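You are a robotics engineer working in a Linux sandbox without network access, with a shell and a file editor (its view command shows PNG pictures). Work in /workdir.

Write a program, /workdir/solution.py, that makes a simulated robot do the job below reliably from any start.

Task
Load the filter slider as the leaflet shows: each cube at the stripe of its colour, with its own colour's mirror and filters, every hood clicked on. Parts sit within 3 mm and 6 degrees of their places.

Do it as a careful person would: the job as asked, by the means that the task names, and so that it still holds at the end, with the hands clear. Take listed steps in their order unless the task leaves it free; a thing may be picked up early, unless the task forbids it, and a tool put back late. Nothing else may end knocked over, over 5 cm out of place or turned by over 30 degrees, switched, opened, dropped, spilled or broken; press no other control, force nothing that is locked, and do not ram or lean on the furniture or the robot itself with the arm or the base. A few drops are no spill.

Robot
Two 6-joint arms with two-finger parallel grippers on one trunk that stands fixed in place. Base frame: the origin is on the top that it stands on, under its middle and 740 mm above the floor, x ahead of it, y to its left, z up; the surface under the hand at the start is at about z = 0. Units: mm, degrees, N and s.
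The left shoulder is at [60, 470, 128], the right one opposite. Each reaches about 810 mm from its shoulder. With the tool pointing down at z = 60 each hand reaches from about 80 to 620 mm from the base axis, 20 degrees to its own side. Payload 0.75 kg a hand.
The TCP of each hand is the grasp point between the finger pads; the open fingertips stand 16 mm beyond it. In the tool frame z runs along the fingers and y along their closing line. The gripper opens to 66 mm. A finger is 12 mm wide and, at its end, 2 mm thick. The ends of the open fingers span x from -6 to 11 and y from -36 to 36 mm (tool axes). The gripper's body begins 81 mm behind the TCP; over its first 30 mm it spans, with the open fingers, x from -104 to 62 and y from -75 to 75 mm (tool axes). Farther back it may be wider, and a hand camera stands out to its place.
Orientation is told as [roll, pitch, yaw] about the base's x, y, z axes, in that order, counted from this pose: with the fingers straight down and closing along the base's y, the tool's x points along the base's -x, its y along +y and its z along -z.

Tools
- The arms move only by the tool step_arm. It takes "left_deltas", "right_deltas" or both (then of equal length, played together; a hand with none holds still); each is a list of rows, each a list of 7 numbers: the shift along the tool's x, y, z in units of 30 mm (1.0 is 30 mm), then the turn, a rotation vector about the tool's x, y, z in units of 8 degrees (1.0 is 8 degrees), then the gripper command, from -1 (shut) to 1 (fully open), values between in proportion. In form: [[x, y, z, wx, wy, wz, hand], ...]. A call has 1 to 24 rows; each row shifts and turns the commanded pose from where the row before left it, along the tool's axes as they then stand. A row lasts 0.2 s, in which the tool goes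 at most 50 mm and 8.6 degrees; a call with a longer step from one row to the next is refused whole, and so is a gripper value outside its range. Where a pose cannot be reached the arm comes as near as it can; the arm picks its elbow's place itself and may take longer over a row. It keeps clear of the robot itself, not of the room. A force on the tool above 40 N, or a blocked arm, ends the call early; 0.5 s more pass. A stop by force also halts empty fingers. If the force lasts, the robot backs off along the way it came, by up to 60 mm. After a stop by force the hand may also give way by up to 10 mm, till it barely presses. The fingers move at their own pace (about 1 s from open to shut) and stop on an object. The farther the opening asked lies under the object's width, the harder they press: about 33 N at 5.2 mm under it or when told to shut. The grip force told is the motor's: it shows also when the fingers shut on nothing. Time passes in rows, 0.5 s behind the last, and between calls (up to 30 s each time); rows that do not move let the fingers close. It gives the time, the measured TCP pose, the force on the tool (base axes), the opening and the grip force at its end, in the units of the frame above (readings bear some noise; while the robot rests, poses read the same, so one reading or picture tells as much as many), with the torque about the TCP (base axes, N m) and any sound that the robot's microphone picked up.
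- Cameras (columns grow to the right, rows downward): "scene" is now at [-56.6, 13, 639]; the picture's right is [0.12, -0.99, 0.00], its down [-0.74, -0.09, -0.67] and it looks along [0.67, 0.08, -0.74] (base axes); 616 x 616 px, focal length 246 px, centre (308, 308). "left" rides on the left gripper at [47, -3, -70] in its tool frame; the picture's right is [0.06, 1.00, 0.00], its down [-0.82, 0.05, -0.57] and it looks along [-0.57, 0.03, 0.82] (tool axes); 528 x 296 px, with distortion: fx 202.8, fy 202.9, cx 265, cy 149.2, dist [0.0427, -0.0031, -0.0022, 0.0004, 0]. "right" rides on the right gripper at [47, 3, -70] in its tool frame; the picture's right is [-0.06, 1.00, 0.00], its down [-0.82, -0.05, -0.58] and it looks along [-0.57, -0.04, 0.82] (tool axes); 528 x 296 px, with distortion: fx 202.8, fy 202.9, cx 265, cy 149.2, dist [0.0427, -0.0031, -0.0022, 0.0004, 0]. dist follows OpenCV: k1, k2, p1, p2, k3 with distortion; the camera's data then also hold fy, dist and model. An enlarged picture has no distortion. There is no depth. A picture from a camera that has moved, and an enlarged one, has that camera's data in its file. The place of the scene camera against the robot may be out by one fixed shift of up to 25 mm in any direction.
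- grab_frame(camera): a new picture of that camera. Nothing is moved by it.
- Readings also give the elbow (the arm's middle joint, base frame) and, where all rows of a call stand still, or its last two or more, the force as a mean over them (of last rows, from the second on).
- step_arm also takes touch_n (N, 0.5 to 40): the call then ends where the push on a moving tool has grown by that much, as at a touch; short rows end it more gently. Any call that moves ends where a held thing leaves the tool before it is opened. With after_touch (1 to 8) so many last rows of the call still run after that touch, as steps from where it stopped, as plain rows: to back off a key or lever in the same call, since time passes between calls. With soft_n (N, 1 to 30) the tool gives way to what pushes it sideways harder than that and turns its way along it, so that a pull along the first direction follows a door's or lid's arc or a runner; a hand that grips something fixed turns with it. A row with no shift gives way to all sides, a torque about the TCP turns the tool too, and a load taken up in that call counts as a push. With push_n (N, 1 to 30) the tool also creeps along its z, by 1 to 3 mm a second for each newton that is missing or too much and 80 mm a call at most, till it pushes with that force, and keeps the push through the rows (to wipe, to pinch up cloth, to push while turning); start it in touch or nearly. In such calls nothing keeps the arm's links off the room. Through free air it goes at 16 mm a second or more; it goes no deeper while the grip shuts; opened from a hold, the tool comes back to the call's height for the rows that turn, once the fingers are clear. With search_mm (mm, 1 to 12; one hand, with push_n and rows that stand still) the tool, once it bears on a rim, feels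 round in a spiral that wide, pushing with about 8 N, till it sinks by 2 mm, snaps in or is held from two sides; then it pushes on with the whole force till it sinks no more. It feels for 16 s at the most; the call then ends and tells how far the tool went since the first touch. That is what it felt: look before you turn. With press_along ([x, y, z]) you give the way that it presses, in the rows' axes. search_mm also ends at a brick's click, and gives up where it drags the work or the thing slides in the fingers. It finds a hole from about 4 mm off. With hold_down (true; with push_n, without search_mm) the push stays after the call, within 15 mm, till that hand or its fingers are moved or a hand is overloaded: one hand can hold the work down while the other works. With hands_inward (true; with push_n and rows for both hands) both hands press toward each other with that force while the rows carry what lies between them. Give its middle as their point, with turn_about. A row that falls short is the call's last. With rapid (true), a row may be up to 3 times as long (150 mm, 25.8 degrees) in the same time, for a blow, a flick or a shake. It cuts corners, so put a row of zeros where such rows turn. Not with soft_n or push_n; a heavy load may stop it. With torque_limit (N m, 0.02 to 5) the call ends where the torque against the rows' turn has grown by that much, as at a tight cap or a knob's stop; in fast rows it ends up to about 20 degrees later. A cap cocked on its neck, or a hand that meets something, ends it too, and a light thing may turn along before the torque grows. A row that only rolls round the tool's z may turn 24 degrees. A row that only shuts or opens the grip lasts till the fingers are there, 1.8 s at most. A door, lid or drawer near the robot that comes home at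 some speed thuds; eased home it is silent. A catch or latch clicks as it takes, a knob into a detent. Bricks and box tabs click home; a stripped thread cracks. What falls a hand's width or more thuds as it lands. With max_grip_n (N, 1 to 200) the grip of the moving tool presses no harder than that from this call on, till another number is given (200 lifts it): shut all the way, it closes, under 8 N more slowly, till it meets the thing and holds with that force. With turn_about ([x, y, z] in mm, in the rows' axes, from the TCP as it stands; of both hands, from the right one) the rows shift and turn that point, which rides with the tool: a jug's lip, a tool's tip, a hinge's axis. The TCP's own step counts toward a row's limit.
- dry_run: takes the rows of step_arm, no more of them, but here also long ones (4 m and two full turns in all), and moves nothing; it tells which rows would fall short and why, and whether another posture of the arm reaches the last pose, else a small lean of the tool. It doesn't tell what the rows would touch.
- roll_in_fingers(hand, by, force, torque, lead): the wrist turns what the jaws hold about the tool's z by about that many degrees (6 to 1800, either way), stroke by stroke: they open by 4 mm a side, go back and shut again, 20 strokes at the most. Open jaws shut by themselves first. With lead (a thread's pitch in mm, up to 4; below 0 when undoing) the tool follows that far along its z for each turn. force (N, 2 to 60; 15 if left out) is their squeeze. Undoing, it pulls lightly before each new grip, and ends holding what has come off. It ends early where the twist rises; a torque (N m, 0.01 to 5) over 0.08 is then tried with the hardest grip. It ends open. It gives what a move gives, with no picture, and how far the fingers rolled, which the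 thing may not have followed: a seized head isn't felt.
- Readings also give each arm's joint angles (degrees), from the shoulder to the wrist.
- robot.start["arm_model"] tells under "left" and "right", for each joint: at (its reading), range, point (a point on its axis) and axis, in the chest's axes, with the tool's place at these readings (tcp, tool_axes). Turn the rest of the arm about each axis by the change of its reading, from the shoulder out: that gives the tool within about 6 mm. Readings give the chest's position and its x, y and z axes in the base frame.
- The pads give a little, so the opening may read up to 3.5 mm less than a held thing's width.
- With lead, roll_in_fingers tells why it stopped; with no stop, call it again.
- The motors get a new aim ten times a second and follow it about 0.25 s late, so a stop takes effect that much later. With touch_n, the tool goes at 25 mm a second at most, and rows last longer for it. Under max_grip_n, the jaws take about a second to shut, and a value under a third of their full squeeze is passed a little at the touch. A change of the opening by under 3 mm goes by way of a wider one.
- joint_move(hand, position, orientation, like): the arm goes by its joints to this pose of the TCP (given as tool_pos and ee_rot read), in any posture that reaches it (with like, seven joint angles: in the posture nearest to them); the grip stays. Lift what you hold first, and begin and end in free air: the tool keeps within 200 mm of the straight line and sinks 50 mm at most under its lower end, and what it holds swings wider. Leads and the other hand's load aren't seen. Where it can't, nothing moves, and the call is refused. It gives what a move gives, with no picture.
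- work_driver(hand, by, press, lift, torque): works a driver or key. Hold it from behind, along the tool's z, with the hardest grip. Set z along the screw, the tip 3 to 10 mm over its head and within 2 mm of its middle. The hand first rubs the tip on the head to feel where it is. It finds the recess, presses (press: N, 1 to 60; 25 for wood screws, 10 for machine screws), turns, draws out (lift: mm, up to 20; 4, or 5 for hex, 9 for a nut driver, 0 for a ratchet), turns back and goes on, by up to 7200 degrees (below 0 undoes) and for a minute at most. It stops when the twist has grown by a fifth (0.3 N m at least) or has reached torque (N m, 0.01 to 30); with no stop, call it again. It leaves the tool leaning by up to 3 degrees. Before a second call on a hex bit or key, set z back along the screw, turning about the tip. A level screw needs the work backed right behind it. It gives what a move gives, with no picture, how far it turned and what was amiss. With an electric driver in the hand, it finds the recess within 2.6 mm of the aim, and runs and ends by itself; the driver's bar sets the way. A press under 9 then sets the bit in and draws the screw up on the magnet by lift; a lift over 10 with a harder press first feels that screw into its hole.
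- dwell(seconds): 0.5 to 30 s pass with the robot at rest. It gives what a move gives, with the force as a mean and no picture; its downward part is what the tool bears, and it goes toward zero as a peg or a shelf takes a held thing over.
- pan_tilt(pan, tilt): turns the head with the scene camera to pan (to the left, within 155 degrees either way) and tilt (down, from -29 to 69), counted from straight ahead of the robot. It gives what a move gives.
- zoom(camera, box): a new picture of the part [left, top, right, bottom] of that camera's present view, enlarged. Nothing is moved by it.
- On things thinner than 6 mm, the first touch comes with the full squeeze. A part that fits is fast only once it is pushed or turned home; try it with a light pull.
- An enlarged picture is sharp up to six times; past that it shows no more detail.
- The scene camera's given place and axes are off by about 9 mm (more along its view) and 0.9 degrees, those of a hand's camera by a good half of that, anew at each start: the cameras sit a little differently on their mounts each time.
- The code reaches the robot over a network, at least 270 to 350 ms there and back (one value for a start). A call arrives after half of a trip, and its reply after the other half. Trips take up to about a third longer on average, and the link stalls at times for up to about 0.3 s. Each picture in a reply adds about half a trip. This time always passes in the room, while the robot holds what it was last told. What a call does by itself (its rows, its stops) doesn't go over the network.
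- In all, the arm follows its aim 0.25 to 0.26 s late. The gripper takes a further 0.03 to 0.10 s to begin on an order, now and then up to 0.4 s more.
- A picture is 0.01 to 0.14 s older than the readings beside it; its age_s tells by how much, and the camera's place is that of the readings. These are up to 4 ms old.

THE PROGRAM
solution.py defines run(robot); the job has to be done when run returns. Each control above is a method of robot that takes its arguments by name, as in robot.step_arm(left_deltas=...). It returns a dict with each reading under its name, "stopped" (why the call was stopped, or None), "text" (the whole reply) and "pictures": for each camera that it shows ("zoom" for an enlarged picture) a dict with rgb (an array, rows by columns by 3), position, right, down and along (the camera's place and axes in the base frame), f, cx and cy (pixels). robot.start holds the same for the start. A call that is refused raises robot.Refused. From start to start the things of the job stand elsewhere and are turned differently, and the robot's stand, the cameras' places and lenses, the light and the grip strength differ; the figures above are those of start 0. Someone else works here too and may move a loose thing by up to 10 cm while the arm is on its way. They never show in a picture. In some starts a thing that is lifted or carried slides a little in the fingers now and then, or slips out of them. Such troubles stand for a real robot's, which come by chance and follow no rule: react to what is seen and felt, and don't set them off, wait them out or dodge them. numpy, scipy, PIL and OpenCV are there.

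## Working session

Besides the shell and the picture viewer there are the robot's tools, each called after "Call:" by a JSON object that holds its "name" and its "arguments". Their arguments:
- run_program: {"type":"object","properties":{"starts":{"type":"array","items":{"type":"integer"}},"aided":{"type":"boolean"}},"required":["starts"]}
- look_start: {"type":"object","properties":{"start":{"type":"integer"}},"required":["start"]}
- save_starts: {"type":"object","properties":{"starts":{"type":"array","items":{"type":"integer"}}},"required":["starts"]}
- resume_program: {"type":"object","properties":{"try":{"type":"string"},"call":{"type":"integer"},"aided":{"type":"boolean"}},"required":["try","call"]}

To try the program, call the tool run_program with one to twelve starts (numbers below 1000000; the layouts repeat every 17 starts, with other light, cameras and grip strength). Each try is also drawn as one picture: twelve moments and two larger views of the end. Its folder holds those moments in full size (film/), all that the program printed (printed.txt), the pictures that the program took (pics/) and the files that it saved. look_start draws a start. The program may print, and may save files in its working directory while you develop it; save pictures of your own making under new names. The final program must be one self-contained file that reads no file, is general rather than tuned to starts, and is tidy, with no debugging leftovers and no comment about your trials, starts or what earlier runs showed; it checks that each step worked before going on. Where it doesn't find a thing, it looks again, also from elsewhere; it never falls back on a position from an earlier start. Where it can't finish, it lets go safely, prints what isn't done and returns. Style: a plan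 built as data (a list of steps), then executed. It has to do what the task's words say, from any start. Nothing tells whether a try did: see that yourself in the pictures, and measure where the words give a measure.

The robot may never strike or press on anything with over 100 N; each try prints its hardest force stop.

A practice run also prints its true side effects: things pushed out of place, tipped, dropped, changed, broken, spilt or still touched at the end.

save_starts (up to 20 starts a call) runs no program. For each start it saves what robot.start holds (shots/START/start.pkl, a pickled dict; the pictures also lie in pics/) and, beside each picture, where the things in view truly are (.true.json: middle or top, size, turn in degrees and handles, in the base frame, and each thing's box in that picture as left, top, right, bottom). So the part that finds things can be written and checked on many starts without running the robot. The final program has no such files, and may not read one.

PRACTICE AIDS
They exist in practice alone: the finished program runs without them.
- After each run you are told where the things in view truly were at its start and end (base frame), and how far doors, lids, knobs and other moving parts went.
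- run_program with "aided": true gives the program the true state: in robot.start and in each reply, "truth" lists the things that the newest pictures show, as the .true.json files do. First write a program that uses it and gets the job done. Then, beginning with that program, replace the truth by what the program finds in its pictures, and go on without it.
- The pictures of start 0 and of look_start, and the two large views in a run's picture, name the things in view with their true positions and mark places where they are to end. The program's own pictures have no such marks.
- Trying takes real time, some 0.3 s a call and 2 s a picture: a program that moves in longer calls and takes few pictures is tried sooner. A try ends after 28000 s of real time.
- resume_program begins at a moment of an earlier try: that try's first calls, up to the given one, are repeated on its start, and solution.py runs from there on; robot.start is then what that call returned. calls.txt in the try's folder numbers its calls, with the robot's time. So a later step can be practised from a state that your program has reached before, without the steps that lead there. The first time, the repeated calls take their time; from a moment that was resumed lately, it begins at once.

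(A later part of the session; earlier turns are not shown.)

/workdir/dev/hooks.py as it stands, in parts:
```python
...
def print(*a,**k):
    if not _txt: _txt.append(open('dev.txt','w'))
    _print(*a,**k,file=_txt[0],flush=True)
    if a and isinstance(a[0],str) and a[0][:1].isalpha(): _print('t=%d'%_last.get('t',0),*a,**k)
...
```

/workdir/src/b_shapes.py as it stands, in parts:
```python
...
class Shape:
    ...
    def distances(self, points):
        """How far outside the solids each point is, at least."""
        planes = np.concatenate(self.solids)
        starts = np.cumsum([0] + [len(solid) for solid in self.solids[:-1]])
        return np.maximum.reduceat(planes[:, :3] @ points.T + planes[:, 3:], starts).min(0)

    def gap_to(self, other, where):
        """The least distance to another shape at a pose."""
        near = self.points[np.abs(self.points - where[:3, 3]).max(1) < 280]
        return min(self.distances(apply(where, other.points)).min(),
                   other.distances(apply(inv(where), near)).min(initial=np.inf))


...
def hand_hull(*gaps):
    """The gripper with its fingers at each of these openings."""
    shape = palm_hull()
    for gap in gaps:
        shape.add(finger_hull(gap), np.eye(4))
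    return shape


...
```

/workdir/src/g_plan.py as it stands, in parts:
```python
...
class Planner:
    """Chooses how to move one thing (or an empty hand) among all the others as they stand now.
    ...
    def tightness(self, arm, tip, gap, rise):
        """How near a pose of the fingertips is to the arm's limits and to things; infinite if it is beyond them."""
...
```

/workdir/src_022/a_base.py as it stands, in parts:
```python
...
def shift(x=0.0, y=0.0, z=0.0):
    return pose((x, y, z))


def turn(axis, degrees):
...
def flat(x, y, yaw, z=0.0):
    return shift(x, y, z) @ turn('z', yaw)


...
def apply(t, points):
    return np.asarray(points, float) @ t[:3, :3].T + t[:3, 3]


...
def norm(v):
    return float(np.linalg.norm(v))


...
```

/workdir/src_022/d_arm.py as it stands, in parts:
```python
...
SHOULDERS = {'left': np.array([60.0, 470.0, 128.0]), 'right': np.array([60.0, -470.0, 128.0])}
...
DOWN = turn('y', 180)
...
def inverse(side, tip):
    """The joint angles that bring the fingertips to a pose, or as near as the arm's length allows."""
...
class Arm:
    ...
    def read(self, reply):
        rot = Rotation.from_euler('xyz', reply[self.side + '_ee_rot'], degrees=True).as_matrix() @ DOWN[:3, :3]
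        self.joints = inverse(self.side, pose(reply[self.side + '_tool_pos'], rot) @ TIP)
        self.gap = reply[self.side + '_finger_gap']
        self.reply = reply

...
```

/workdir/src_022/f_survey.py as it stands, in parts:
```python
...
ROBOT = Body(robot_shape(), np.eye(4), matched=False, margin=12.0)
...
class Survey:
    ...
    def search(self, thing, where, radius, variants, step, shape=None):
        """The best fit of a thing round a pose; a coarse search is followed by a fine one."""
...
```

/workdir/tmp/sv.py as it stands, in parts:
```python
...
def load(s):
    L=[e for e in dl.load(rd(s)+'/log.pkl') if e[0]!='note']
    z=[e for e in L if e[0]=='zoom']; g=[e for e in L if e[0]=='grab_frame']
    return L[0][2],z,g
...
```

```bash
cd /workdir && cat src/e_world.py; cat src/h_job.py
```

```text
# ---------------------------------------------------------------- the things and where they are

SIZES = {'slider': (292, 84, 26), 'rack': (180, 132, 49), 'leaflet': (330, 422, 264), 'cube': (56, 56, CUBE_TOP),
         'hood': (56, 56, KNOB_TOP), **{kind: (*size, OPTIC_TOP) for kind, size in OPTICS.items()}}
MIDDLES = {'cube': 18, 'hood': 14, **{kind: 20 for kind in OPTICS}}
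SYMMETRIES = {'cube': 360, 'hood': 90, **{kind: 180 for kind in OPTICS}}
SEAT_PLAY = {'cube': spread(0.6, 0.6, 0.4, 0.5, 0.5, 1.2), 'hood': spread(0.6, 0.6, 0.6, 0.7, 0.7, 1.2),
             **{kind: spread(0.6, 0.6, 0.5, 1.5, 1.2, 1.5) for kind in OPTICS}}
GRIP_PLAY = spread(1.2, 0.5, 1.5, 2.0, 3.0, 1.2)
EDGE_ON_PLAY = spread(0.8, 0.4, 0.15, 1.5, 2.5, 1.0)
SIGHTING_NOISE = spread(0.7, 0.7, 0.9, 0.4, 0.4, 0.4)
STANDING, FALLEN = spread(4, 4, 0.1, 0.05, 0.05, 1.5), spread(4, 4, 4, 5, 5, 5)
CLEAR_VIEW, FEW = 0.5, 30
SLIDES = np.array([(x, 0, z) for x, z, _ in disc(14, 1.5) if z > -3.5])
FINE = (1.5, 1.0, 0.7, 0.5, 0.4, 0.3)


class Thing:
    """A part on the table (no parent), in a seat of another part, or in a hand."""

    def __init__(self, kind, colour=None, local=None, parent=None):
        self.kind, self.colour, self.local, self.parent = kind, colour, local, parent
        self.home = local
        self.lost = local is None
        self.checked = self.clicked = False

    def __str__(self):
        return f'{self.colour} {self.kind}' if self.colour else self.kind

    @property
    def pose(self):
        return self.local if self.parent is None else self.parent.pose @ self.local

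    @property
    def root(self):
        return self.parent.root if isinstance(self.parent, Thing) else self

    @property
    def standing(self):
        return self.local is None or (lean_of(self.pose) < 2 and abs(self.pose[2, 3]) < 2)

    def lose(self):
        """Notes that the thing is no longer where it was."""
        self.parent, self.local, self.lost = None, self.pose, True

    def corners(self, margin=0.0, where=None):
        length, width, height = SIZES[self.kind]
        outline = rectangle(length + 2 * margin, width + 2 * margin)
        return apply(self.pose if where is None else where, np.r_[lifted(outline, 0), lifted(outline, height)])


def fingers_of(arm):
    """The fingers as a body that hides things; the pads give, so they stand wider than they read."""
    return Body(finger_shape(arm.gap + 1.0), arm.pose, matched=False, margin=1.2)


def lookalikes(kind):
    """The turns of a part that leave its main body where it is; the first is no turn."""
    if kind in OPTICS:
        core, turns = shift(z=OPTIC_SHOULDER / 2), [turn('y', angle) for angle in range(0, 360, 90)]
    else:
        core = shift(z=HOOD_TOP / 2 if kind == 'hood' else MIDDLES[kind])
        turns = [turn('x', flip) @ turn('z', yaw) for flip in (0, 180) for yaw in range(0, SYMMETRIES[kind], 90)]
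    return [core @ turned @ inv(core) for turned in turns]


def search_radius(sigma):
    return 8 + 2.5 * sigma[:2].max()


def search_near(picture, body, covers):
    """Searches for a body as far round its guess, across the table and in height, as its sigma allows."""
    level, radius = pose(rot=body.pose[:3, :3]), search_radius(body.sigma)
    variants = [inv(level) @ flat(0, 0, yaw, lift) @ level for yaw in steps_within(2.5 * body.sigma[5] / DEG, 3.0)
                for lift in steps_within(2.5 * body.sigma[2], 10.0)]
    step = 2.0 if radius < 30 else 3.0
    locate(picture, body, [body] + covers, apply(inv(level), disc(radius, step)), variants, step)


class World:
    """The things and the arms, with a Kalman filter over the arms' joint offsets and the things' poses.

    `chart` is the frame in which the scene camera sees the table; the filter learns how far that is out.
    `waiting` is the arm, if any, that stands still over the table while the other one works.
    """

    def __init__(self, robot):
        self.robot = robot
        self.arms = [Arm(robot, side) for side in SHOULDERS]
        self.slider, self.rack, self.leaflet = (Thing(kind) for kind in ('slider', 'rack', 'leaflet'))
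        self.things = [self.slider, self.rack, self.leaflet]
        self.things += [Thing('cube', colour) for colour in COLOURS] + [Thing('hood') for _ in COLOURS]
        self.pockets = {}
        self.waiting = None
        self.chart = Thing('chart', local=np.eye(4))
        self.rows = {owner: np.arange(6) + 6 * k for k, owner in enumerate([*self.arms, self.chart])}
        self.doubt = np.diag(np.r_[np.full(12, 1.8), spread(15, 12, 0, 0, 0, 0.8)] ** 2)

    def put(self, thing, where, sigma, charted=False):
        """Notes that a thing is loose on the table, about at this pose (if `charted`, in the chart's frame)."""
        if thing not in self.rows:
            self.rows[thing] = len(self.doubt) + np.arange(6)
            self.doubt = np.pad(self.doubt, (0, 6))
        thing.parent, thing.local, thing.lost = None, self.chart.local @ where if charted else where, False
        rows, chart = self.rows[thing], self.rows[self.chart]
        tie = jacobian_of(lambda x: log(inv(where) @ exp(x) @ where), np.zeros(6), 1e-6) * charted
        self.doubt[rows] = tie @ self.doubt[chart]
        self.doubt[:, rows] = self.doubt[:, chart] @ tie.T
        self.doubt[rows, rows] += sigma ** 2

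    def place(self, thing, where, charted=False):
        """Notes where a thing was found; if it seems to stand on the table, it does so exactly."""
        if lean_of(where) < 4 and abs(where[2, 3]) < (2 if thing.kind in OPTICS else 8):
            self.put(thing, flat(*where[:2, 3], yaw_of(where)), STANDING, charted)
        else:
            self.put(thing, where, FALLEN, charted)

    def named(self, kind, colour=None):
        return [thing for thing in self.things if (thing.kind, thing.colour) == (kind, colour)]

    def other(self, arm):
        return self.arms[arm is self.arms[0]]

    def children(self, parent):
        return [thing for thing in self.things if thing.parent is parent]

    def held(self, arm):
        return next(iter(self.children(arm)), None)

    def loose(self):
        return [thing for thing in self.things if thing.parent is None and not thing.lost]

    def whole(self, thing, without=None):
        """The shape of a thing together with all that sits in it."""
        shape = Shape()
        shape.add(SHAPES[thing.kind], np.eye(4))
        for child in self.children(thing):
            if child is not without:
                shape.add(self.whole(child, without), child.local)
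        for optic in self.things if thing is self.rack else ():
            if optic.kind in OPTICS and optic.parent is not thing:
                shape.ring(slot_outline(optic.kind, optic.home), RACK_TOP, dark=True)
        return shape

    def linearised(self, arm, root):
        """The filter's rows that bear on how an arm sees a thing, and how that view changes with them."""
        def view(x):
            return inv(forward(arm.side, arm.joints + arm.offsets + x[:6])) @ root.pose @ exp(x[6:])

        back, rows = inv(view(np.zeros(12))), np.r_[self.rows[arm], self.rows[root]]
        slope = jacobian_of(lambda x: log(back @ view(x)), np.zeros(12), 1e-5)
        return rows, slope, slope @ self.doubt[np.ix_(rows, rows)] @ slope.T + np.diag(SIGHTING_NOISE ** 2)

    def unsure(self, arm, thing):
        """The standard deviations of where an arm will find a thing."""
        return np.sqrt(np.diag(self.linearised(arm, thing.root)[2]))

    def learn(self, arm, root, seen):
        """Takes in that a thing on the table was seen at this pose."""
        miss = log(inv(root.pose) @ seen)
        rows, slope, expected = self.linearised(arm, root)
        if miss @ np.linalg.solve(expected, miss) > 25:
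            self.put(root, root.pose, 6 * (STANDING if root.standing else FALLEN))
            rows, slope, expected = self.linearised(arm, root)
        gain = self.doubt[:, rows] @ slope.T @ np.linalg.inv(expected)
        self.doubt = self.doubt - gain @ expected @ gain.T
        change = gain @ miss
        for owner, own in self.rows.items():
            if isinstance(owner, Arm):
                owner.offsets = owner.offsets + change[own]
            elif owner.parent is None:
                owner.local = owner.local @ exp(change[own])

    def see_held(self, arm, picture):
        """Fits what a hand holds, searching between the fingers if it has slid or swung there."""
        thing = self.held(arm)
        play = EDGE_ON_PLAY if arm.gap < 10 else GRIP_PLAY
        body = Body(SHAPES[thing.kind], thing.pose, play)
        fit([picture], [body, fingers_of(arm)], (2.5, 1.5, 1.0, 0.6))
        pads = np.array([(x, y * arm.gap, -1.5) for x in (-4, 0, 4) for y in (-0.48, 0, 0.48)])
        pinched = [body.shape.distances(apply(inv(thing.local), pads - slide)).min() < 0 for slide in SLIDES]
        moves = SLIDES[np.array(pinched) | ~SLIDES.any(1)] @ thing.local[:3, :3]
        for content, swing in ((0.7, 4), (0.5, 32), (0.35, 180)):
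            if body.share < content:
                slid = Body(body.shape, thing.pose, GRIP_PLAY)
                swings = [inv(thing.local) @ turn('y', angle) @ thing.local for angle in steps_within(swing, 4)]
                locate(picture, slid, [slid, fingers_of(arm)], moves, swings, 1.5, 6)
                body = slid if slid.beats(body) else body
        if body.share < 0.35:
            raise Trouble(f'the {thing} does not show between the fingers')
        thing.local = inv(arm.pose) @ body.pose
        return Body(body.shape, body.pose, play, margin=1.5)

    def check_held(self, arm):
        """Pictures what a hand holds; if the top of a cube or hood should face the camera, makes sure that it does."""
        thing = self.held(arm)
        picture = arm.picture(thing.corners(12))
        self.see_held(arm, picture)
        if thing.kind not in OPTICS and lean_of(thing.local) > 140:
            ways = [Body(SHAPES[thing.kind], thing.pose @ turned, GRIP_PLAY) for turned in lookalikes(thing.kind)]
            for body in ways:
                fit([picture], [body, fingers_of(arm)], (2.5, 1.5, 1.0, 0.6))
            best = likeliest(ways)
            if best.merit > ways[0].merit + 20:
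                thing.local = inv(arm.pose) @ best.pose
                raise Trouble(f'the {thing} is another way round than it seemed')

    def sight(self, arm, thing, points, guess):
        """A picture of a thing, and bodies: its base, itself, what the hand holds, and what else is in the way.

        The base is searched for, unless a `guess` of the thing's pose from a moment ago still fits.
        """
        root = thing.root
        self.doubt[self.rows[arm], self.rows[arm]] += 0.08 ** 2
        sigma = self.unsure(arm, thing) + SIGHTING_NOISE
        radius = search_radius(sigma)
        picture = arm.picture(thing.corners(radius) if points is None else points)
        others = [fingers_of(hand) for hand in (arm, self.waiting) if hand]
        others += [Body(self.whole(other), other.pose, matched=False, margin=3.0 if root.standing else -1.0)
                   for other in self.loose()
                   if other is not root and radius < 30 and norm((other.pose - thing.pose)[:2, 3]) < 220]
        load = [self.see_held(arm, picture)] if self.held(arm) else []
        covers = others + [Body(body.shape, body.pose, matched=False, margin=2.0) for body in load]
        inner = inv(root.pose) @ thing.pose
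        base, sought = (Body(self.whole(root), root.pose if guess is None else guess @ inv(inner), sigma) for _ in 'ab')
        if guess is not None:
            fit([picture], [base] + covers, FINE[:3])
        if guess is None or (base.share < 0.65 and base.seen > FEW):
            search_near(picture, sought, covers)
            base = sought if sought.beats(base) else base
        if thing is root:
            return picture, base, base, load, others
        base.shape = self.whole(root, thing)
        return picture, base, Body(self.whole(thing), inner, SEAT_PLAY[thing.kind], base), load, others

    def see(self, arm, thing, points=None, guess=None):
        """Pictures a thing, with what the hand holds, and returns its pose in the frame of the arm's pose."""
        picture, base, body, load, others = self.sight(arm, thing, points, guess)
        bodies = list(dict.fromkeys([base, body]))
        fit([picture], bodies + load + others, FINE)
        found, seen = np.sum([(part.found, part.seen) for part in bodies], axis=0)
        unclear = seen > FEW and found < CLEAR_VIEW * seen
        if unclear or (guess is None and (seen <= FEW or (body.seen > FEW and body.share < 0.4))):
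            raise Trouble(f'the {thing} does not show where it was expected')
        in_hand = inv(arm.pose) @ body.pose
        for held in load:
            self.held(arm).local = inv(arm.pose) @ held.pose
        self.learn(arm, thing.root, base.pose)
        return arm.pose @ in_hand

    def see_seated(self, arm, thing):
        """Pictures a thing in its seat; returns its pose against where it should be, or None if it does not show."""
        picture, base, body, _, others = self.sight(arm, thing, thing.corners(30), None)
        fit([picture], [base, Body(body.shape, body.pose, matched=False, margin=3.0)] + others, FINE)
        if base.share < CLEAR_VIEW:
            raise Trouble(f'the {thing.root} does not show where it was expected')
        base.sigma, base.matched = None, False
        raised = Body(body.shape, body.guess, body.sigma * (1.5, 1.5, 4, 3, 3, 1), base)
        locate(picture, raised, [raised, base] + others, np.outer(np.arange(3, 31, 1.5), (0, 0, 1)), [np.eye(4)], 1.5)
        fit([picture], [body, base] + others, FINE)
        self.learn(arm, thing.root, base.pose)
        best = raised if raised.beats(body) else body
        return inv(body.guess) @ best.local if best.share > CLEAR_VIEW else None
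# ---------------------------------------------------------------- the job

Step = namedtuple('Step', 'kind colour')
PLAN = [Step(kind, colour) for kind in ('cube', 'mirror', 'narrow filter', 'wide filter', 'hood') for colour in COLOURS]
Rim = namedtuple('Rim', 'height probes')
RIMS = {'slider': [Rim(5, [6])], 'rack': [Rim(13, [6, 12])], 'cube': [Rim(30, [6, 15])]}
HOOD_RIMS = [Rim(21, [6]), Rim(6, [6])]
HOVER = 11
ALIGNED = spread(0.6, 0.6, 2.2, 1.0, 1.0, 0.8)
SEATED = spread(2.0, 2.0, 1.8, 4.0, 4.0, 4.0)
NUDGES = np.array([(0, 0), (0, 0), (1, 0), (-1, 0), (0, 0.8), (0, -0.8)])
MOST_FUMBLES, MOST_TROUBLES, MOST_MOVES = 4, 12, 45


class Job:
    """Carries out the steps, and sorts things out when one goes wrong."""

    def __init__(self, robot):
        self.robot = robot
        self.world = World(robot)
        self.survey = None
        self.busy = None
        self.grip = None
        self.failed = []
        self.troubles = self.fumbles = 0

    # ------------------------------------------------------------ getting about and looking round

    def planner(self, thing=None):
< truncated lines 293-324 >
...se) @ stop) / spread(4, 4, 4, 2, 2, 2)).max() > 1:
                arm.move(stop)

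    def approach(self, arm, thing, tip, view=0):
        """Brings the hand to where it has a good view of a thing that it is to reach at the pose `tip`."""
        self.use(arm)
        doubt = 2 * self.world.unsure(arm, thing)[2]
        self.travel(arm, self.planner().outlooks(arm, tip @ shift(z=-doubt))[view], 18 + doubt)

    def inspect(self, thing):
        """Looks at a thing that was put in its seat, from other sides too if it does not seem to be home."""
        corners, sightings = thing.corners(), []
        above = (*corners.mean(0)[:2], corners[:, 2].max() + 30)
        yaws = yaw_of(thing.pose) + np.arange(45, 360, 90)
        for arm, tip in self.planner().viewpoints(self.world.arms, above, yaws, 35)[:3]:
            arm.opening = 66.0
            self.approach(arm, thing, tip)
            off = self.world.see_seated(arm, thing)
            if off is not None and is_small(off):
                thing.checked = True
                return
            sightings += [] if off is None else [off]
        if len(sightings) < 2:
            thing.lose()
            raise Trouble(f'the {thing} does not show in its seat')
        thing.local, thing.checked = thing.local @ sightings[-1], True

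    def hunt(self, thing):
        """Seeks a lost part with a hand's camera: where its colour shows anew, where it was last, and on its cube."""
        world = self.world
        last = np.array([300.0, 0.0]) if thing.local is None else thing.pose[:2, 3]
        leads = new_spots(world, self.survey.picture, thing, world.chart.local) + [last]
        leads += [cube.pose[:2, 3] for cube in world.named('cube', thing.colour) if not cube.lost]
        visited, best = [], Body(None, np.eye(4))
        while leads and len(visited) < 7 and best.share < SURELY_FOUND:
            spot, *leads = sorted(leads, key=lambda lead: norm(lead - last) or 130)
            views = [] if any(norm(spot - other) < 25 for other in visited) else self.planner().circuit(spot)
            if len(views) > 2:
                visited.append(spot)
                arm = views[0][0]
                hunt, arm.opening = Hunt(world, arm, thing, spot), 66.0
                self.use(arm)
                for _, tip in views:
                    self.travel(arm, tip)
                    hunt.look()
                    leads += new_spots(world, arm.picture(box=[0, 0, *arm.lens.size]), thing)
                best = likeliest([best, hunt.best()])
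        if best.share < FOUND:
            raise Trouble(f'the {thing} is not in sight')
        world.place(thing, self.planner(thing).rested(best.pose))

    # ------------------------------------------------------------ taking and leaving

    def grasp(self, arm, thing, grip, up):
        """Comes down on a thing from the direction `up`, looking thrice on the way, and closes the fingers on it."""
        world = self.world
        above = (thing.corners() - (thing.pose @ grip.tip)[:3, 3]).dot(up).max() + 4

        def at(height):
            return pose(height * up) @ seen @ grip.tip

        arm.opening, seen = 66.0 if thing.parent is None else grip.opening, thing.pose
        for view in (1, 0) if thing.kind in OPTICS and thing.parent is None else (0,):
            self.approach(arm, thing, at(above + 55) @ shift(20), view)
            seen = world.see(arm, thing, None if thing.parent is None else thing.corners(60))
        arm.opening = grip.opening
        arm.move(leaned(arm.side, at(above + 12)), 20)
        seen = world.see(arm, thing, thing.corners(12, seen), seen)
        arm.reach(at(above), 10, spread(1, 1, 2.5 if grip.proper else 1.2, 1.2, 1.2, 1))
        seen = world.see(arm, thing, thing.corners(12, seen), seen)
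        arm.reach(at(0), 8, spread(1.2, 0.8, 1.2 if grip.proper else 0.7, 1.2, 1.2, 1))
        arm.grip(0.0)
        if not grip.width - 3.6 < arm.gap < grip.width + 1.5:
            width = arm.gap
            arm.grip(grip.opening)
            raise Trouble(f'the fingers closed to {width} mm on the {thing}')
        slack = log(inv(at(0)) @ arm.pose) * (1, 0, 1, 1, 1, 0)
        thing.parent, thing.local, self.grip = arm, inv(grip.tip @ exp(slack)), grip
        thing.checked, thing.clicked, self.fumbles = False, False, 0

    def take(self, arm, thing, grip):
        closing = (thing.pose @ grip.tip)[:3, 1]
        up = (0, 0, 1) - closing[2] * closing
        self.grasp(arm, thing, grip, up / norm(up))
        arm.move(leaned(arm.side, shift(z=40) @ arm.pose), 8, free=False)
        self.world.check_held(arm)

    def hand_over(self, giver, taker, thing, grip, where):
        """Holds the thing out at a pose, where the other hand takes it."""
        world, given = self.world, self.grip
        self.use(giver)
        self.travel(giver, where @ inv(thing.local))
        world.check_held(giver)
        in_hand = thing.local
        world.put(thing, thing.pose, FALLEN)
        world.waiting, self.busy = giver, taker
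        try:
            self.grasp(taker, thing, grip, -(thing.pose @ grip.tip)[:3, 2])
            giver.grip(given.release)
        finally:
            if thing.parent is None:
                thing.parent, thing.local = giver, in_hand
            world.waiting, self.busy = thing.parent, world.other(thing.parent)
            try:
                self.busy.move(self.busy.pose @ shift(z=-60), 10)
                self.use(thing.parent)
            finally:
                world.waiting = None
        world.check_held(taker)

    def lower(self, arm, thing, where, pace, free=False):
        arm.move(where @ inv(thing.local), pace, free)

    def insert(self, arm, thing, host, seat):
        """Lines the held thing up over each rim of its seat in turn, pushes it home and lets go."""
        world = self.world
        rims = HOOD_RIMS if thing.kind == 'hood' else RIMS[host.kind]
        top = rims[0].height

        def at(height, aside=(0, 0)):
            return seen @ seat @ shift(*aside, height)

        def look(first=False):
            round_seat = thing.corners(45, at(0)) if first else thing.corners(16, at(top))[:4]
            where = world.see(arm, host, np.r_[thing.corners(4), round_seat], None if first else seen)
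            if norm(log(inv(planned) @ thing.local)[3:]) > 15 * DEG:
                raise Trouble(f'the {thing} has swung in the fingers')
            return where

        seen, planned = host.pose, thing.local
        self.approach(arm, host, at(top + 40) @ inv(thing.local))
        seen = look(first=True)
        arm.move(leaned(arm.side, at(top + 20) @ inv(thing.local)), 20)
        seen, arm.heard = look(), False
        for rim, probes in rims:
            drift, hover = np.zeros(2), rim + (HOVER if thing.kind in OPTICS else 5)
            for nudge in NUDGES:
                aside = nudge - drift
                self.lower(arm, thing, at(hover, aside), 6, True)
                for _ in range(4):
                    arm.settle(at(hover, aside), ALIGNED, thing.local, 8)
                    seen = look()
                    if np.abs(log(inv(at(hover, aside)) @ thing.pose) / ALIGNED).max() < 1.3:
                        break
                for depth in probes:
                    self.lower(arm, thing, at(rim - depth, aside), 2.5)
                    seen = look() if depth == probes[0] else seen
                    reached = (inv(at(rim, aside)) @ thing.pose)[:3, 3]
                    if reached[2] > 1 - depth / 2:
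                        break
                else:
                    break
                drift = np.clip(0.6 * reached[:2], -1.2, 1.2)
                if thing.kind in OPTICS and abs(reached[2]) > 2:
                    # Seen edge on, a slide in the fingers hardly shows; where the foot met the rim tells it.
                    thing.local = inv(arm.pose) @ shift(z=-np.clip(reached[2], -2, 8)) @ thing.pose
            else:
                raise Trouble(f'the {thing} does not go into its place')
        self.push_home(arm, thing, at(0))
        self.let_go(arm, thing, host, seat)

    def push_home(self, arm, thing, where):
        """Pushes the held thing onto its seat; a hood harder and harder until it clicks."""
        for press in (3, 6, 9, 12) if thing.kind == 'hood' else (1,):
            self.lower(arm, thing, where @ shift(z=-press), 3)
            if arm.heard:
                break
        thing.clicked = arm.heard

    def press_again(self, thing):
        """Presses once more on a hood that sits right but was not heard; if it gives no click now, it had caught."""
        host, seat = thing.parent, thing.local
        for _, arm, grip in self.planner(thing).holds(proper_grips(thing.kind), thing.pose, True)[:1]:
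            self.grasp(arm, thing, grip, np.array([0.0, 0.0, 1.0]))
            arm.heard = False
            self.push_home(arm, thing, thing.pose)
            thing.clicked = True
            self.let_go(arm, thing, host, seat)

    def lay(self, arm, thing, where):
        self.use(arm)
        self.travel(arm, shift(z=30) @ where @ inv(thing.local))
        self.world.check_held(arm)
        self.lower(arm, thing, shift(z=6) @ where, 8, True)
        self.lower(arm, thing, shift(z=-2) @ where, 3)
        self.let_go(arm, thing, None, where)

    def set_down(self, arm, thing):
        """Gives up a hold: leaves the thing on a free spot, where it has to be sought anew."""
        where = self.planner(thing).berth(arm, self.grip.release)
        self.use(arm)
        self.travel(arm, shift(z=30) @ where @ inv(thing.local))
        with contextlib.suppress(Trouble):
            # A stop on the way down means that the thing already rests on something.
            self.lower(arm, thing, where, 4)
        self.let_go(arm, thing, None, where)
        thing.lose()

    def let_go(self, arm, thing, host, seat):
        if host is None:
            self.world.place(thing, seat)
        else:
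            thing.parent, thing.local = host, seat
        arm.relax()
        arm.grip(self.grip.release)
        arm.move(leaned(arm.side, shift(z=36) @ arm.pose), 8, free=False)

    # ------------------------------------------------------------ steps

    def seat_for(self, step):
        if step.kind == 'cube':
            return self.world.slider, self.world.pockets[step.colour]
        return self.world.named('cube', step.colour)[0], HOOD_SEAT if step.kind == 'hood' else SLOTS[step.kind]

    def part_for(self, step):
        """The step's part. Of the hoods: the one that is there or held already, else a fallen one, else the nearest."""
        if step.kind != 'hood':
            return self.world.named(*step)[0]
        cube = self.seat_for(step)[0]
        hoods = [hood for hood in self.world.named('hood') if hood.parent is cube or not isinstance(hood.parent, Thing)]
        return min(hoods, key=lambda hood: (hood.parent is None, hood.standing,
                                            0 if hood.lost else norm((hood.pose - cube.pose)[:3, 3])))

    def is_seated(self, step):
        thing, (host, seat) = self.part_for(step), self.seat_for(step)
        return thing.parent is host and thing.checked and is_small(inv(seat) @ thing.local)

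    def is_done(self, step):
        return self.is_seated(step) and (step.kind != 'hood' or self.part_for(step).clicked)

    def advance(self, step):
        """Does the next thing that brings the step's part nearer to its seat."""
        thing, (host, seat) = self.part_for(step), self.seat_for(step)
        arm = thing.parent if isinstance(thing.parent, Arm) else None
        lost = [other for other in self.world.things if other.lost]
        if lost and not arm:
            return self.hunt(lost[0])
        if thing.parent is host and not thing.checked:
            return self.inspect(thing)
        if self.is_seated(step):
            return self.press_again(thing)
        leg = self.planner(thing).carry(arm, self.grip, host, seat) if arm else self.planner(thing).pick(host, seat)
        if arm and (leg.cost == np.inf or self.fumbles >= MOST_FUMBLES):
            return self.set_down(arm, thing)
        if leg.cost == np.inf:
            raise Trouble(f'there is no way to bring the {thing} to its place')
        try:
            if not arm:
                self.take(leg.arm, thing, leg.grip)
            if leg.host is None:
                self.lay(leg.arm, thing, leg.seat)
            elif isinstance(leg.host, Thing):
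                self.insert(leg.arm, thing, leg.host, leg.seat)
            elif leg.host is not leg.arm:
                self.hand_over(leg.host, leg.arm, thing, leg.grip, leg.seat)
        except Trouble:
            self.failed.append(leg)
            self.fumbles += 1
            raise

    def regroup(self, step):
        """Backs off upward, notes what has left the hand, parks and looks at the table anew."""
        arm, (host, seat) = self.busy, self.seat_for(step)
        if arm:
            thing = self.world.held(arm)
            over_seat = thing and norm((thing.pose - host.pose @ seat)[:2, 3]) < 12
            arm.move(leaned(arm.side, shift(z=40) @ arm.pose), 8, free=False)
            if thing and arm.gap < 0.4 * self.grip.width:
                if over_seat:
                    thing.parent, thing.local = host, seat
                else:
                    thing.lose()
            self.use(None)
            arm.anchor()
        self.survey = Survey(self.world, self.survey.picture.eye)

    def do(self, step):
        """Works at a step until it is seen to be done; tells whether it is."""
        troubled, self.troubles, self.failed = False, 0, []
        for _ in range(MOST_MOVES):
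            try:
                if troubled:
                    self.regroup(step)
                    troubled = False
                self.advance(step)
            except (Trouble, self.robot.Refused) as trouble:
                print(f'{step.colour} {step.kind}: {trouble}')
                troubled, self.troubles = True, self.troubles + 1
            if self.is_done(step) or self.troubles > MOST_TROUBLES:
                break
        return self.is_done(step)

    def finish(self):
        """Sets down on a free spot what a hand still holds, and parks."""
        for arm in self.world.arms:
            thing = self.world.held(arm)
            if thing and arm.gap > 0.4 * self.grip.width:
                self.set_down(arm, thing)
        self.use(None)


def is_small(offset):
    return np.abs(log(offset) / SEATED).max() < 1


def parking(arm):
    return shift(260, 1.1 * SHOULDERS[arm.side][1], 290) @ DOWN


def run(robot):
    job, left = Job(robot), list(PLAN)
    try:
        job.begin()
        while left and job.do(left[0]):
            left.pop(0)
        job.finish()
    except (Trouble, robot.Refused) as trouble:
        print(trouble)
    print('Not done: ' + ', '.join(f'{colour} {kind}' for kind, colour in left) if left else 'The slider is loaded.')
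```

```bash
cd /workdir && sed -n 20,62p src/h_job.py; cat > tmp/dr3.py <<'EOF'
exec(open('/workdir/tmp/sv.py').read())
import pickle,re
S=SHOULDERS['right']
D=pickle.load(open('runs/024_start3/dry.pkl','rb'))
def at(waist,r,z,roll,lean): return flat(S[0],S[1],waist,z)@shift(r)@turn('y',lean)@DOWN@turn('z',roll)
print(ROBOT.shape.distances(np.zeros((0,3))).shape)
def palm(tip,rail):
    p=ROBOT.shape.gap_to(hand_hull(),tip)
    if rail:
        ends = [end for end in apply(tip, RAIL_ENDS) if norm(end - S) < 150]
        p = min([p, *ROBOT.shape.distances(np.reshape(ends, (-1, 3)))])
    return p
for rail in (0,1):
    bad=[];free=[]
    for w,z,lean,roll,r_,t in D:
        m=re.search(r'short: row (\d+)',t)
        k=max(int(m[1])-2,0) if m else len(r_)
        if m: bad.append(palm(at(w,r_[k],z,roll,lean),rail))
        free+=[palm(at(w,r,z,roll,lean),rail) for r in r_[:k]]
    bad=np.array(bad); free=np.array(free)
    print(rail,len(bad),'blocked: model gap pct',np.percentile(bad,[0,25,50,75,90,100]).round(),'allowed',(bad>=3).sum(),'| free poses',len(free),'forbidden',(free<3).sum())
EOF
python tmp/dr3.py; python - <<'EOF'
import pickle
exec(open('/workdir/tmp/sv.py').read())
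m=pickle.load(open('/workdir/tmp/map100.pkl','rb')); print(type(m)); print(m if not isinstance(m,(list,dict)) else (list(m)[:20]))
EOF
```

```text
        self.world = World(robot)
        self.survey = None
        self.busy = None
        self.grip = None
        self.failed = []
        self.troubles = self.fumbles = 0

    # ------------------------------------------------------------ getting about and looking round

    def planner(self, thing=None):
        return Planner(self.world, thing, self.failed, self.troubles)

    def begin(self):
        """Parks the arms, measures their cameras and surveys the table; what is not seen is looked at anew."""
        world = self.world
        for arm in world.arms:
            arm.anchor(max(0.0, 240 - arm.pose[2, 3]))
            arm.move(parking(arm))
        for arm in world.arms:
            for yaw in (30, -30, 60, 0):
                if arm.find_fingers():
                    break
                arm.move(parking(arm) @ turn('z', yaw))
            else:
                raise Trouble(f'the {arm.side} fingers do not show in their camera')
        for pan, tilt in ((0, 48), (8, 44), (-8, 52)):
            self.robot.pan_tilt(pan=pan, tilt=tilt)
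            self.survey = Survey(world, None)
            if all(thing in self.survey.found for thing in (world.slider, world.rack, world.leaflet)):
                return self.survey.read_colours()
        raise Trouble('the slider, the rack or the leaflet does not show')

    def use(self, arm):
        """Parks the arm that worked last, unless it is this one."""
        if self.busy not in (arm, None):
            self.travel(self.busy, parking(self.busy))
        self.busy = arm

    def travel(self, arm, goal, margin=20.0):
        goal = leaned(arm.side, goal)
        for stop in self.planner().way(arm, goal, margin):
            if np.abs(log(inv(arm.pose) @ stop) / spread(4, 4, 4, 2, 2, 2)).max() > 1:
                arm.move(stop)
(0,)
0 153 blocked: model gap pct [-52. -25. -11.   4.  14.  27.] allowed 42 | free poses 2889 forbidden 726
1 153 blocked: model gap pct [-52. -25. -12.   0.   6.  15.] allowed 28 | free poses 2889 forbidden 749
<class 'tuple'>
([('slider', None, array([[ -1. ,   0.2,   0. , 282.8],
       [ -0.2,  -1. ,   0. ,  10.3],
       [  0. ,   0. ,   1. ,   0. ],
       [  0. ,   0. ,   0. ,   1. ]]), False), ('rack', None, array([[  0.5,   0.9,   0. , 218.1],
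       [ -0.9,   0.5,   0. , 234.7],
       [  0. ,   0. ,   1. ,   0. ],
       [  0. ,   0. ,   0. ,   1. ]]), False), ('leaflet', None, array([[  1. ,  -0.1,   0. , 503.9],
       [  0.1,   1. ,   0. ,  34. ],
       [  0. ,   0. ,   1. ,   0. ],
       [  0. ,   0. ,   0. ,   1. ]]), False), ('cube', 'red', array([[  -0.2,    1. ,    0. ,  267.3],
       [  -1. ,   -0.2,    0. , -128.6],
       [   0. ,    0. ,    1. ,    0. ],
       [   0. ,    0. ,    0. ,    1. ]]), False), ('cube', 'green', array([[  -0.1,    1. ,    0. ,  358.2],
       [  -1. ,   -0.1,    0. , -304. ],
       [   0. ,    0. ,    1. ,    0. ],
       [   0. ,    0. ,    0. ,    1. ]]), False), ('cube', 'blue', array([[   1. ,   -0.2,    0. ,  251.3],
       [   0.2,    1. ,    0. , -236.5],
       [   0. ,    0. ,    1. ,    0. ],
       [   0. ,    0. ,    0. ,    1. ]]), False), ('hood', None, array([[   1. ,   -0. ,    0. ,  286.7],
       [   0. ,    1. ,    0. , -423.1],
       [   0. ,    0. ,    1. ,    0. ],
       [   0. ,    0. ,    0. ,    1. ]]), False), ('hood', None, array([[   0.9,   -0.5,    0. ,  487.1],
       [   0.5,    0.9,    0. , -274.7],
       [   0. ,    0. ,    1. ,    0. ],
       [   0. ,    0. ,    0. ,    1. ]]), False), ('hood', None, array([[   0.6,   -0.8,    0. ,  410.6],
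       [   0.8,    0.6,    0. , -118.4],
       [   0. ,    0. ,    1. ,    0. ],
       [   0. ,    0. ,    0. ,    1. ]]), False), ('narrow filter', 'green', array([[  1.,   0.,   0., -60.],
       [  0.,   1.,   0., -48.],
       [  0.,   0.,   1.,   5.],
       [  0.,   0.,   0.,   1.]]), True), ('mirror', 'blue', array([[  1.,   0.,   0.,   0.],
       [  0.,   1.,   0., -48.],
       [  0.,   0.,   1.,   5.],
       [  0.,   0.,   0.,   1.]]), True), ('wide filter', 'red', array([[  1.,   0.,   0.,  60.],
       [  0.,   1.,   0., -48.],
       [  0.,   0.,   1.,   5.],
       [  0.,   0.,   0.,   1.]]), True), ('mirror', 'red', array([[  1.,   0.,   0., -60.],
       [  0.,   1.,   0.,   0.],
       [  0.,   0.,   1.,   5.],
       [  0.,   0.,   0.,   1.]]), True), ('wide filter', 'blue', array([[1., 0., 0., 0.],
       [0., 1., 0., 0.],
       [0., 0., 1., 5.],
       [0., 0., 0., 1.]]), True), ('narrow filter', 'blue', array([[ 1.,  0.,  0., 60.],
       [ 0.,  1.,  0.,  0.],
       [ 0.,  0.,  1.,  5.],
       [ 0.,  0.,  0.,  1.]]), True), ('wide filter', 'green', array([[  1.,   0.,   0., -60.],
       [  0.,   1.,   0.,  48.],
       [  0.,   0.,   1.,   5.],
       [  0.,   0.,   0.,   1.]]), True), ('narrow filter', 'red', array([[ 1.,  0.,  0.,  0.],
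       [ 0.,  1.,  0., 48.],
       [ 0.,  0.,  1.,  5.],
       [ 0.,  0.,  0.,  1.]]), True), ('mirror', 'green', array([[ 1.,  0.,  0., 60.],
       [ 0.,  1.,  0., 48.],
       [ 0.,  0.,  1.,  5.],
       [ 0.,  0.,  0.,  1.]]), True)], {'red': array([[ 1. ,  0. ,  0. , 78. ],
       [ 0. ,  1. ,  0. ,  5.9],
       [ 0. ,  0. ,  1. ,  9. ],
       [ 0. ,  0. ,  0. ,  1. ]]), 'green': array([[1. , 0. , 0. , 0. ],
       [0. , 1. , 0. , 5.9],
       [0. , 0. , 1. , 9. ],
       [0. , 0. , 0. , 1. ]]), 'blue': array([[  1. ,   0. ,   0. , -78. ],
       [  0. ,   1. ,   0. ,   5.9],
       [  0. ,   0. ,   1. ,   9. ],
       [  0. ,   0. ,   0. ,   1. ]])})
```

```bash
cd /workdir && cat > tmp/dr4.py <<'EOF'
exec(open('/workdir/tmp/sv.py').read())
import pickle,re
S=SHOULDERS['right']
D=pickle.load(open('runs/024_start3/dry.pkl','rb'))
def at(waist,r,z,roll,lean): return flat(S[0],S[1],waist,z)@shift(r)@turn('y',lean)@DOWN@turn('z',roll)
class W:
    waiting=None
    def loose(s): return []
class A: side='right'
p=Planner(W(),None,[],0)
for w,z,lean,roll,r_,t in D:
    m=re.search(r'short: row (\d+)',t)
    if m:
        k=max(int(m[1])-2,0); tip=at(w,r_[k],z,roll,lean); c=p.tightness(A,tip,66,0)
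        if c<np.inf: print(w,z,lean,roll,r_[k],'cost %.1f'%c,inverse('right',tip),re.search(r'\(row \d+: ([^;]*)',t)[1][:70])
EOF
python tmp/dr4.py; sed -n 1,200p src/d_arm.py
```

```text
0 12 -16 90 205 cost 1.9 [ -1.7 -24.5 158.5   0.9  30.   87.6] the arm would meet the robot's body
0 12 -16 -90 205 cost 1.9 [  1.7 -24.5 158.5  -0.9  30.  -87.6] the arm would meet the robot's body
0 12 16 30 135 cost 1.2 [ -0.6 -13.1 149.5  -0.2  59.6  29.5] the arm would meet the robot's body
0 12 16 60 150 cost 1.1 [ -1.  -10.6 146.9  -0.3  59.7  59.2] the arm would meet the robot's body
0 12 16 90 145 cost 1.9 [ -1.2 -12.  148.2  -0.4  59.8  89. ] the arm would meet the robot's body
0 12 16 120 150 cost 1.7 [ -1.  -11.6 147.6  -0.3  60.  119.2] the arm would meet the robot's body
0 12 16 -90 145 cost 1.9 [  1.2 -12.  148.2   0.4  59.8 -89. ] the arm would meet the robot's body
0 40 16 30 130 cost 1.6 [ -0.6 -19.3 147.7  -0.2  67.6  29.5] the arm would meet the robot's body
0 40 16 60 145 cost 1.3 [ -1.  -16.6 145.3  -0.3  67.3  59.1] the arm would meet the robot's body
0 40 16 90 145 cost 1.6 [ -1.2 -17.1 145.6  -0.4  67.5  89. ] the arm would meet the robot's body
0 40 16 -90 145 cost 1.6 [  1.2 -17.1 145.6   0.4  67.5 -89. ] the arm would meet the robot's body
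45 12 -16 0 185 cost 1.9 [ 45.  -28.9 161.   -0.   32.    0. ] the arm would meet the robot's body
45 12 -16 90 210 cost 1.5 [ 43.4 -23.3 157.6   0.9  29.6  87.6] the arm would meet the robot's body
45 12 -16 -90 210 cost 1.5 [ 46.6 -23.3 157.6  -0.9  29.6 -87.6] the arm would meet the robot's body
45 12 0 60 175 cost 1.5 [ 43.8 -19.1 152.3   0.   46.8  58.8] the arm would meet the robot's body
45 12 16 30 135 cost 1.2 [ 44.4 -13.1 149.5  -0.2  59.6  29.5] the arm would meet the robot's body
45 12 16 60 155 cost 0.9 [ 44.   -9.7 146.   -0.3  59.7  59.2] the arm would meet the robot's body
45 12 16 90 150 cost 1.5 [ 43.8 -11.1 147.3  -0.4  59.8  89.1] the arm would meet the robot's body
45 12 16 120 155 cost 1.5 [ 44.  -10.7 146.7  -0.3  60.  119.2] the arm would meet the robot's body
45 12 16 -90 155 cost 1.1 [ 46.2 -10.2 146.3   0.4  59.8 -89.1] the arm would meet the robot's body
45 40 16 30 130 cost 1.6 [ 44.4 -19.3 147.7  -0.2  67.6  29.5] the arm would meet the robot's body
45 40 16 60 150 cost 0.9 [ 44.  -15.5 144.4  -0.3  67.1  59.1] the arm would meet the robot's body
45 40 16 90 150 cost 1.1 [ 43.8 -16.1 144.7  -0.4  67.3  89. ] the arm would meet the robot's body
45 40 16 120 150 cost 1.5 [ 44.  -16.6 145.   -0.3  67.5 119.1] the arm would meet the robot's body
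45 40 16 -90 150 cost 1.1 [ 46.2 -16.1 144.7   0.4  67.3 -89. ] the arm would meet the robot's body
80 12 16 30 130 cost 1.7 [ 79.4 -14.  150.4  -0.2  59.6  29.5] the arm would meet the robot's body
80 12 16 90 145 cost 1.8 [ 78.8 -12.  148.2  -0.4  59.8  89. ] the arm would meet the robot's body
80 12 16 -90 145 cost 1.8 [ 81.2 -12.  148.2   0.4  59.8 -89. ] the arm would meet the robot's body
# ---------------------------------------------------------------- arms

SHOULDERS = {'left': np.array([60.0, 470.0, 128.0]), 'right': np.array([60.0, -470.0, 128.0])}
JOINT_RANGE = np.array([(-135, -98, 24, -100, 14, -166), (135, 66, 172, 100, 120, 166)])
TIP = shift(4.3, 0, 14.1)
DOWN = turn('y', 180)
WRIST = inv(shift(z=199.7) @ TIP)
UPPER_ARM, FOREARM, ELBOW_BEND = np.hypot(60, 300), 300.0, np.arctan2(60, 300)
STRETCH = 596.0


def forward(side, q):
    """The pose of the fingertips' middle at these joint angles."""
    return (pose(SHOULDERS[side]) @ turn('z', q[0]) @ turn('y', q[1]) @ shift(60, 0, 300) @ turn('y', q[2])
            @ shift(z=FOREARM) @ turn('z', q[3]) @ turn('y', q[4]) @ turn('z', q[5]) @ inv(WRIST))


def wrist_from(side, tip):
    return (tip @ WRIST)[:3, 3] - SHOULDERS[side]


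def inverse(side, tip):
    """The joint angles that bring the fingertips to a pose, or as near as the arm's length allows."""
    wrist = wrist_from(side, tip)
    bend = np.arccos(np.clip((wrist @ wrist - UPPER_ARM ** 2 - FOREARM ** 2) / (2 * UPPER_ARM * FOREARM), -1, 1))
    lean = (np.arctan2(norm(wrist[:2]), wrist[2]) - ELBOW_BEND
            - np.arctan2(FOREARM * np.sin(bend), UPPER_ARM + FOREARM * np.cos(bend)))
    q = np.array([np.arctan2(wrist[1], wrist[0]), lean, bend + ELBOW_BEND]) / DEG
    r = (turn('z', q[0]) @ turn('y', q[1] + q[2])).T @ tip
    return np.r_[q, np.arctan2([r[1, 2], norm(r[:2, 2]), r[2, 1]], [r[0, 2], r[2, 2], -r[2, 0]]) / DEG]


def leaned(side, tip):
    """The pose itself or, where that is too far, one with the hand leaning back toward the shoulder."""
    outward = tip[:2, 3] - SHOULDERS[side][:2]
    axis = np.array([outward[1], -outward[0], 0.0]) / norm(outward)
    for degrees in range(40):
        out = pose(tip[:3, 3], Rotation.from_rotvec(axis * degrees * DEG).as_matrix() @ tip[:3, :3])
        if norm(wrist_from(side, out)) <= STRETCH:
            break
    return out


def between(side, start, goal, shares):
    """Poses on a straight line of the fingertips, turned as if the joints ran evenly."""
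    first, last = inverse(side, start), inverse(side, goal)
    poses = [pose(start[:3, 3] + s * (goal[:3, 3] - start[:3, 3]), forward(side, first + s * (last - first))[:3, :3])
             for s in shares]
    return [tip if s == 1 else leaned(side, tip) for s, tip in zip(shares, poses)]


def jacobian_of(function, x, step=1e-3):
    base = function(x)
    return np.column_stack([(function(x + step * unit) - base) / step for unit in np.eye(len(x))])


def sag_and_friction(q):
    """How far gravity holds each joint off its aim, and half the play in which friction holds it still."""
    fore = np.sin((q[1] + q[2]) * DEG)
    out = UPPER_ARM * np.sin(q[1] * DEG + ELBOW_BEND) + FOREARM * fore
    sag = np.array([0, -0.0022 * out, -0.45 * fore, 0, 0, 0])
    return sag, np.array([0.1, 0.08 + 0.0012 * abs(out), 0.27, 0.04, 0.07, 0.02])


class Arm:
    """One arm: what it was told, what it reads, and how its readings differ from the truth."""

    def __init__(self, robot, side):
        self.robot, self.side = robot, side
        self.offsets = np.zeros(6)
        self.heading = np.zeros(6)
        self.bias = np.zeros(6)
        self.aim = None
        self.opening = 66.0
        self.heard = False
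        self.read(robot.start)
        self.lens = Picture(robot.start['pictures'][side])
        self.told_mount = inv(forward(side, self.joints)) @ self.lens.told
        self.mount = self.told_mount

    @property
    def pose(self):
        return forward(self.side, self.joints + self.offsets)

    def read(self, reply):
        rot = Rotation.from_euler('xyz', reply[self.side + '_ee_rot'], degrees=True).as_matrix() @ DOWN[:3, :3]
        self.joints = inverse(self.side, pose(reply[self.side + '_tool_pos'], rot) @ TIP)
        self.gap = reply[self.side + '_finger_gap']
        self.reply = reply

    def tcp(self, q):
        return forward(self.side, q) @ inv(TIP)

    def anchor(self, rise=0.0):
        """Gives the arm an absolute aim; all later rows count from it."""
        joints = inverse(self.side, shift(z=rise) @ forward(self.side, self.joints))
        self.aim, self.bias = joints + sag_and_friction(joints)[0], np.zeros(6)
        tcp = self.tcp(self.aim)
        angles = Rotation.from_matrix(tcp[:3, :3] @ DOWN[:3, :3]).as_euler('xyz', degrees=True)
        self.read(self.robot.joint_move(hand=self.side, position=tcp[:3, 3].tolist(), orientation=angles.tolist()))

    def send(self, aims):
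        """Plays joint aims as rows, split where a step is longer than a row may be.

        The motors ignore very small changes, so the rows end with a little roll that makes the last aim exact.
        """
        rows, stops = [], [self.aim, *aims[:-1], aims[-1] - (0, 0, 0, 0, 0, 1.3), aims[-1]]
        for start, end in itertools.pairwise(stops):
            whole = log(inv(self.tcp(start)) @ self.tcp(end))
            count = int(max(norm(whole[:3]) / 44, norm(whole[3:]) / DEG / 7.6)) + 1
            for before, after in itertools.pairwise(np.linspace(0, 1, count + 1)):
                step = log(inv(exp(before * whole)) @ exp(after * whole))
                rows.append([*(step[:3] / 30), *(step[3:] / DEG / 8), self.opening / 33 - 1])
        self.aim = aims[-1]
        for part in np.array_split(rows, (len(rows) + 23) // 24):
            self.read(self.robot.step_arm(**{self.side + '_deltas': part.tolist()}))
            self.heard |= any(sound in self.reply['text'] for sound in ('snap', 'click'))
            if self.reply['stopped']:
                self.aim, self.bias = self.joints + sag_and_friction(self.joints)[0], np.zeros(6)
                raise Trouble(f"the {self.side} arm was stopped: {self.reply['stopped']}")

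    def follow(self, path, free=True):
        """Runs through true joint angles, aiming past each by what sag and friction will hold back."""
        heading, last, aims = self.heading, self.joints, []
        for q in np.array(path) - self.offsets:
            moving = np.abs(q - last) > 0.04
            heading, last = np.where(moving, np.sign(q - last), heading), np.where(moving, q, last)
            sag, friction = sag_and_friction(q)
            aims.append(q + sag + friction * heading + self.bias)
        before = self.joints
        self.send(aims)
        self.heading = heading
        if free:
            short = q - self.joints
            held = (len(path) < 3) & (np.abs(self.joints - before) < np.maximum(0.5 * np.abs(q - before), 0.1))
            self.heading = np.where(held, np.clip(heading + short / friction, -1, 1), heading)
            self.bias = np.clip(self.bias + 0.7 * (short - friction * (self.heading - heading)), -1.5, 1.5)

    def move(self, goal, pace=36.0, free=True):
        """Moves the fingertips along a straight line, at most `pace` mm a row, easing in and out."""
        start = self.pose
        swing = np.abs(inverse(self.side, goal) - inverse(self.side, start))
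        angle = max(norm(log(inv(start) @ goal)[3:]) / DEG, swing[5] - swing[0])
        count = int(1.4 * max(norm(goal[:3, 3] - start[:3, 3]) / pace, angle / 7.0)) + 2
        even = np.arange(1, count + 1) / count
        shares = np.r_[(even - 0.4 * np.sin(2 * np.pi * even) / (2 * np.pi))[:-1], 1.0]
        self.follow([inverse(self.side, tip) for tip in between(self.side, start, goal, shares)], free)

    def settle(self, goal, tolerance, tool=np.eye(4), tries=6):
        """Corrects until the frame `tool`, which rides with the hand, is within `tolerance` of `goal`.

        The wrist's joints run more finely than the arm's, so they work alone where that is enough.
        """
        def miss(q):
            return log(inv(goal) @ forward(self.side, q) @ tool) / tolerance

        for _ in range(tries):
            q = self.joints + self.offsets
            error = miss(q)
            if np.abs(error).max() <= 1:
                break
            slope = jacobian_of(miss, q)
            step = np.r_[np.zeros(3), np.linalg.lstsq(slope[:, 3:], -error, rcond=None)[0]]
            if np.abs(error + slope @ step).max() > 0.8:
                step = np.linalg.solve(slope.T @ slope + np.diag([4.0, 4.0, 4.0, 0.5, 0.5, 0.1]), -slope.T @ error)
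            self.follow([q + np.where(np.abs(step) > 0.04, step, 0.0)])

    def reach(self, goal, pace, tolerance):
        """Moves the fingertips to a pose exactly."""
        self.move(goal, pace)
        self.settle(goal, tolerance)
        short = norm((goal - self.pose)[:3, 3])
        if short > 5:
            raise Trouble(f'the {self.side} hand stays {short:.0f} mm short of its goal')

    def relax(self):
        """Aims at where the arm is, so that it presses on nothing."""
        self.heading, self.bias = np.zeros(6), np.zeros(6)
        self.send([self.joints + sag_and_friction(self.joints)[0]])

    def grip(self, opening):
        self.opening = opening
        self.send([self.aim])

    def picture(self, points=None, box=None):
        """An enlarged picture from the hand's camera, of a box or of the surroundings of these points."""
        self.lens.eye = self.pose @ self.mount
        picture = enlarged(self.robot, self.side, box or box_round(self.lens, points))
        picture.eye = self.lens.eye
        return picture

    def find_fingers(self):
        """Measures where the camera sits against the fingertips; tells whether they showed clearly."""
        self.grip(30.0)
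        self.grip(30.0)
        picture = self.picture(box=[155, 80, 375, 203])
        picture.eye = self.told_mount
        bodies = [Body(finger_shape(self.gap), pose(depth * picture.eye[:3, 2]), spread(4, 4, 4, 0.7, 0.7, 0.7))
                  for depth in range(-28, 29, 7)]
        for body in bodies:
```

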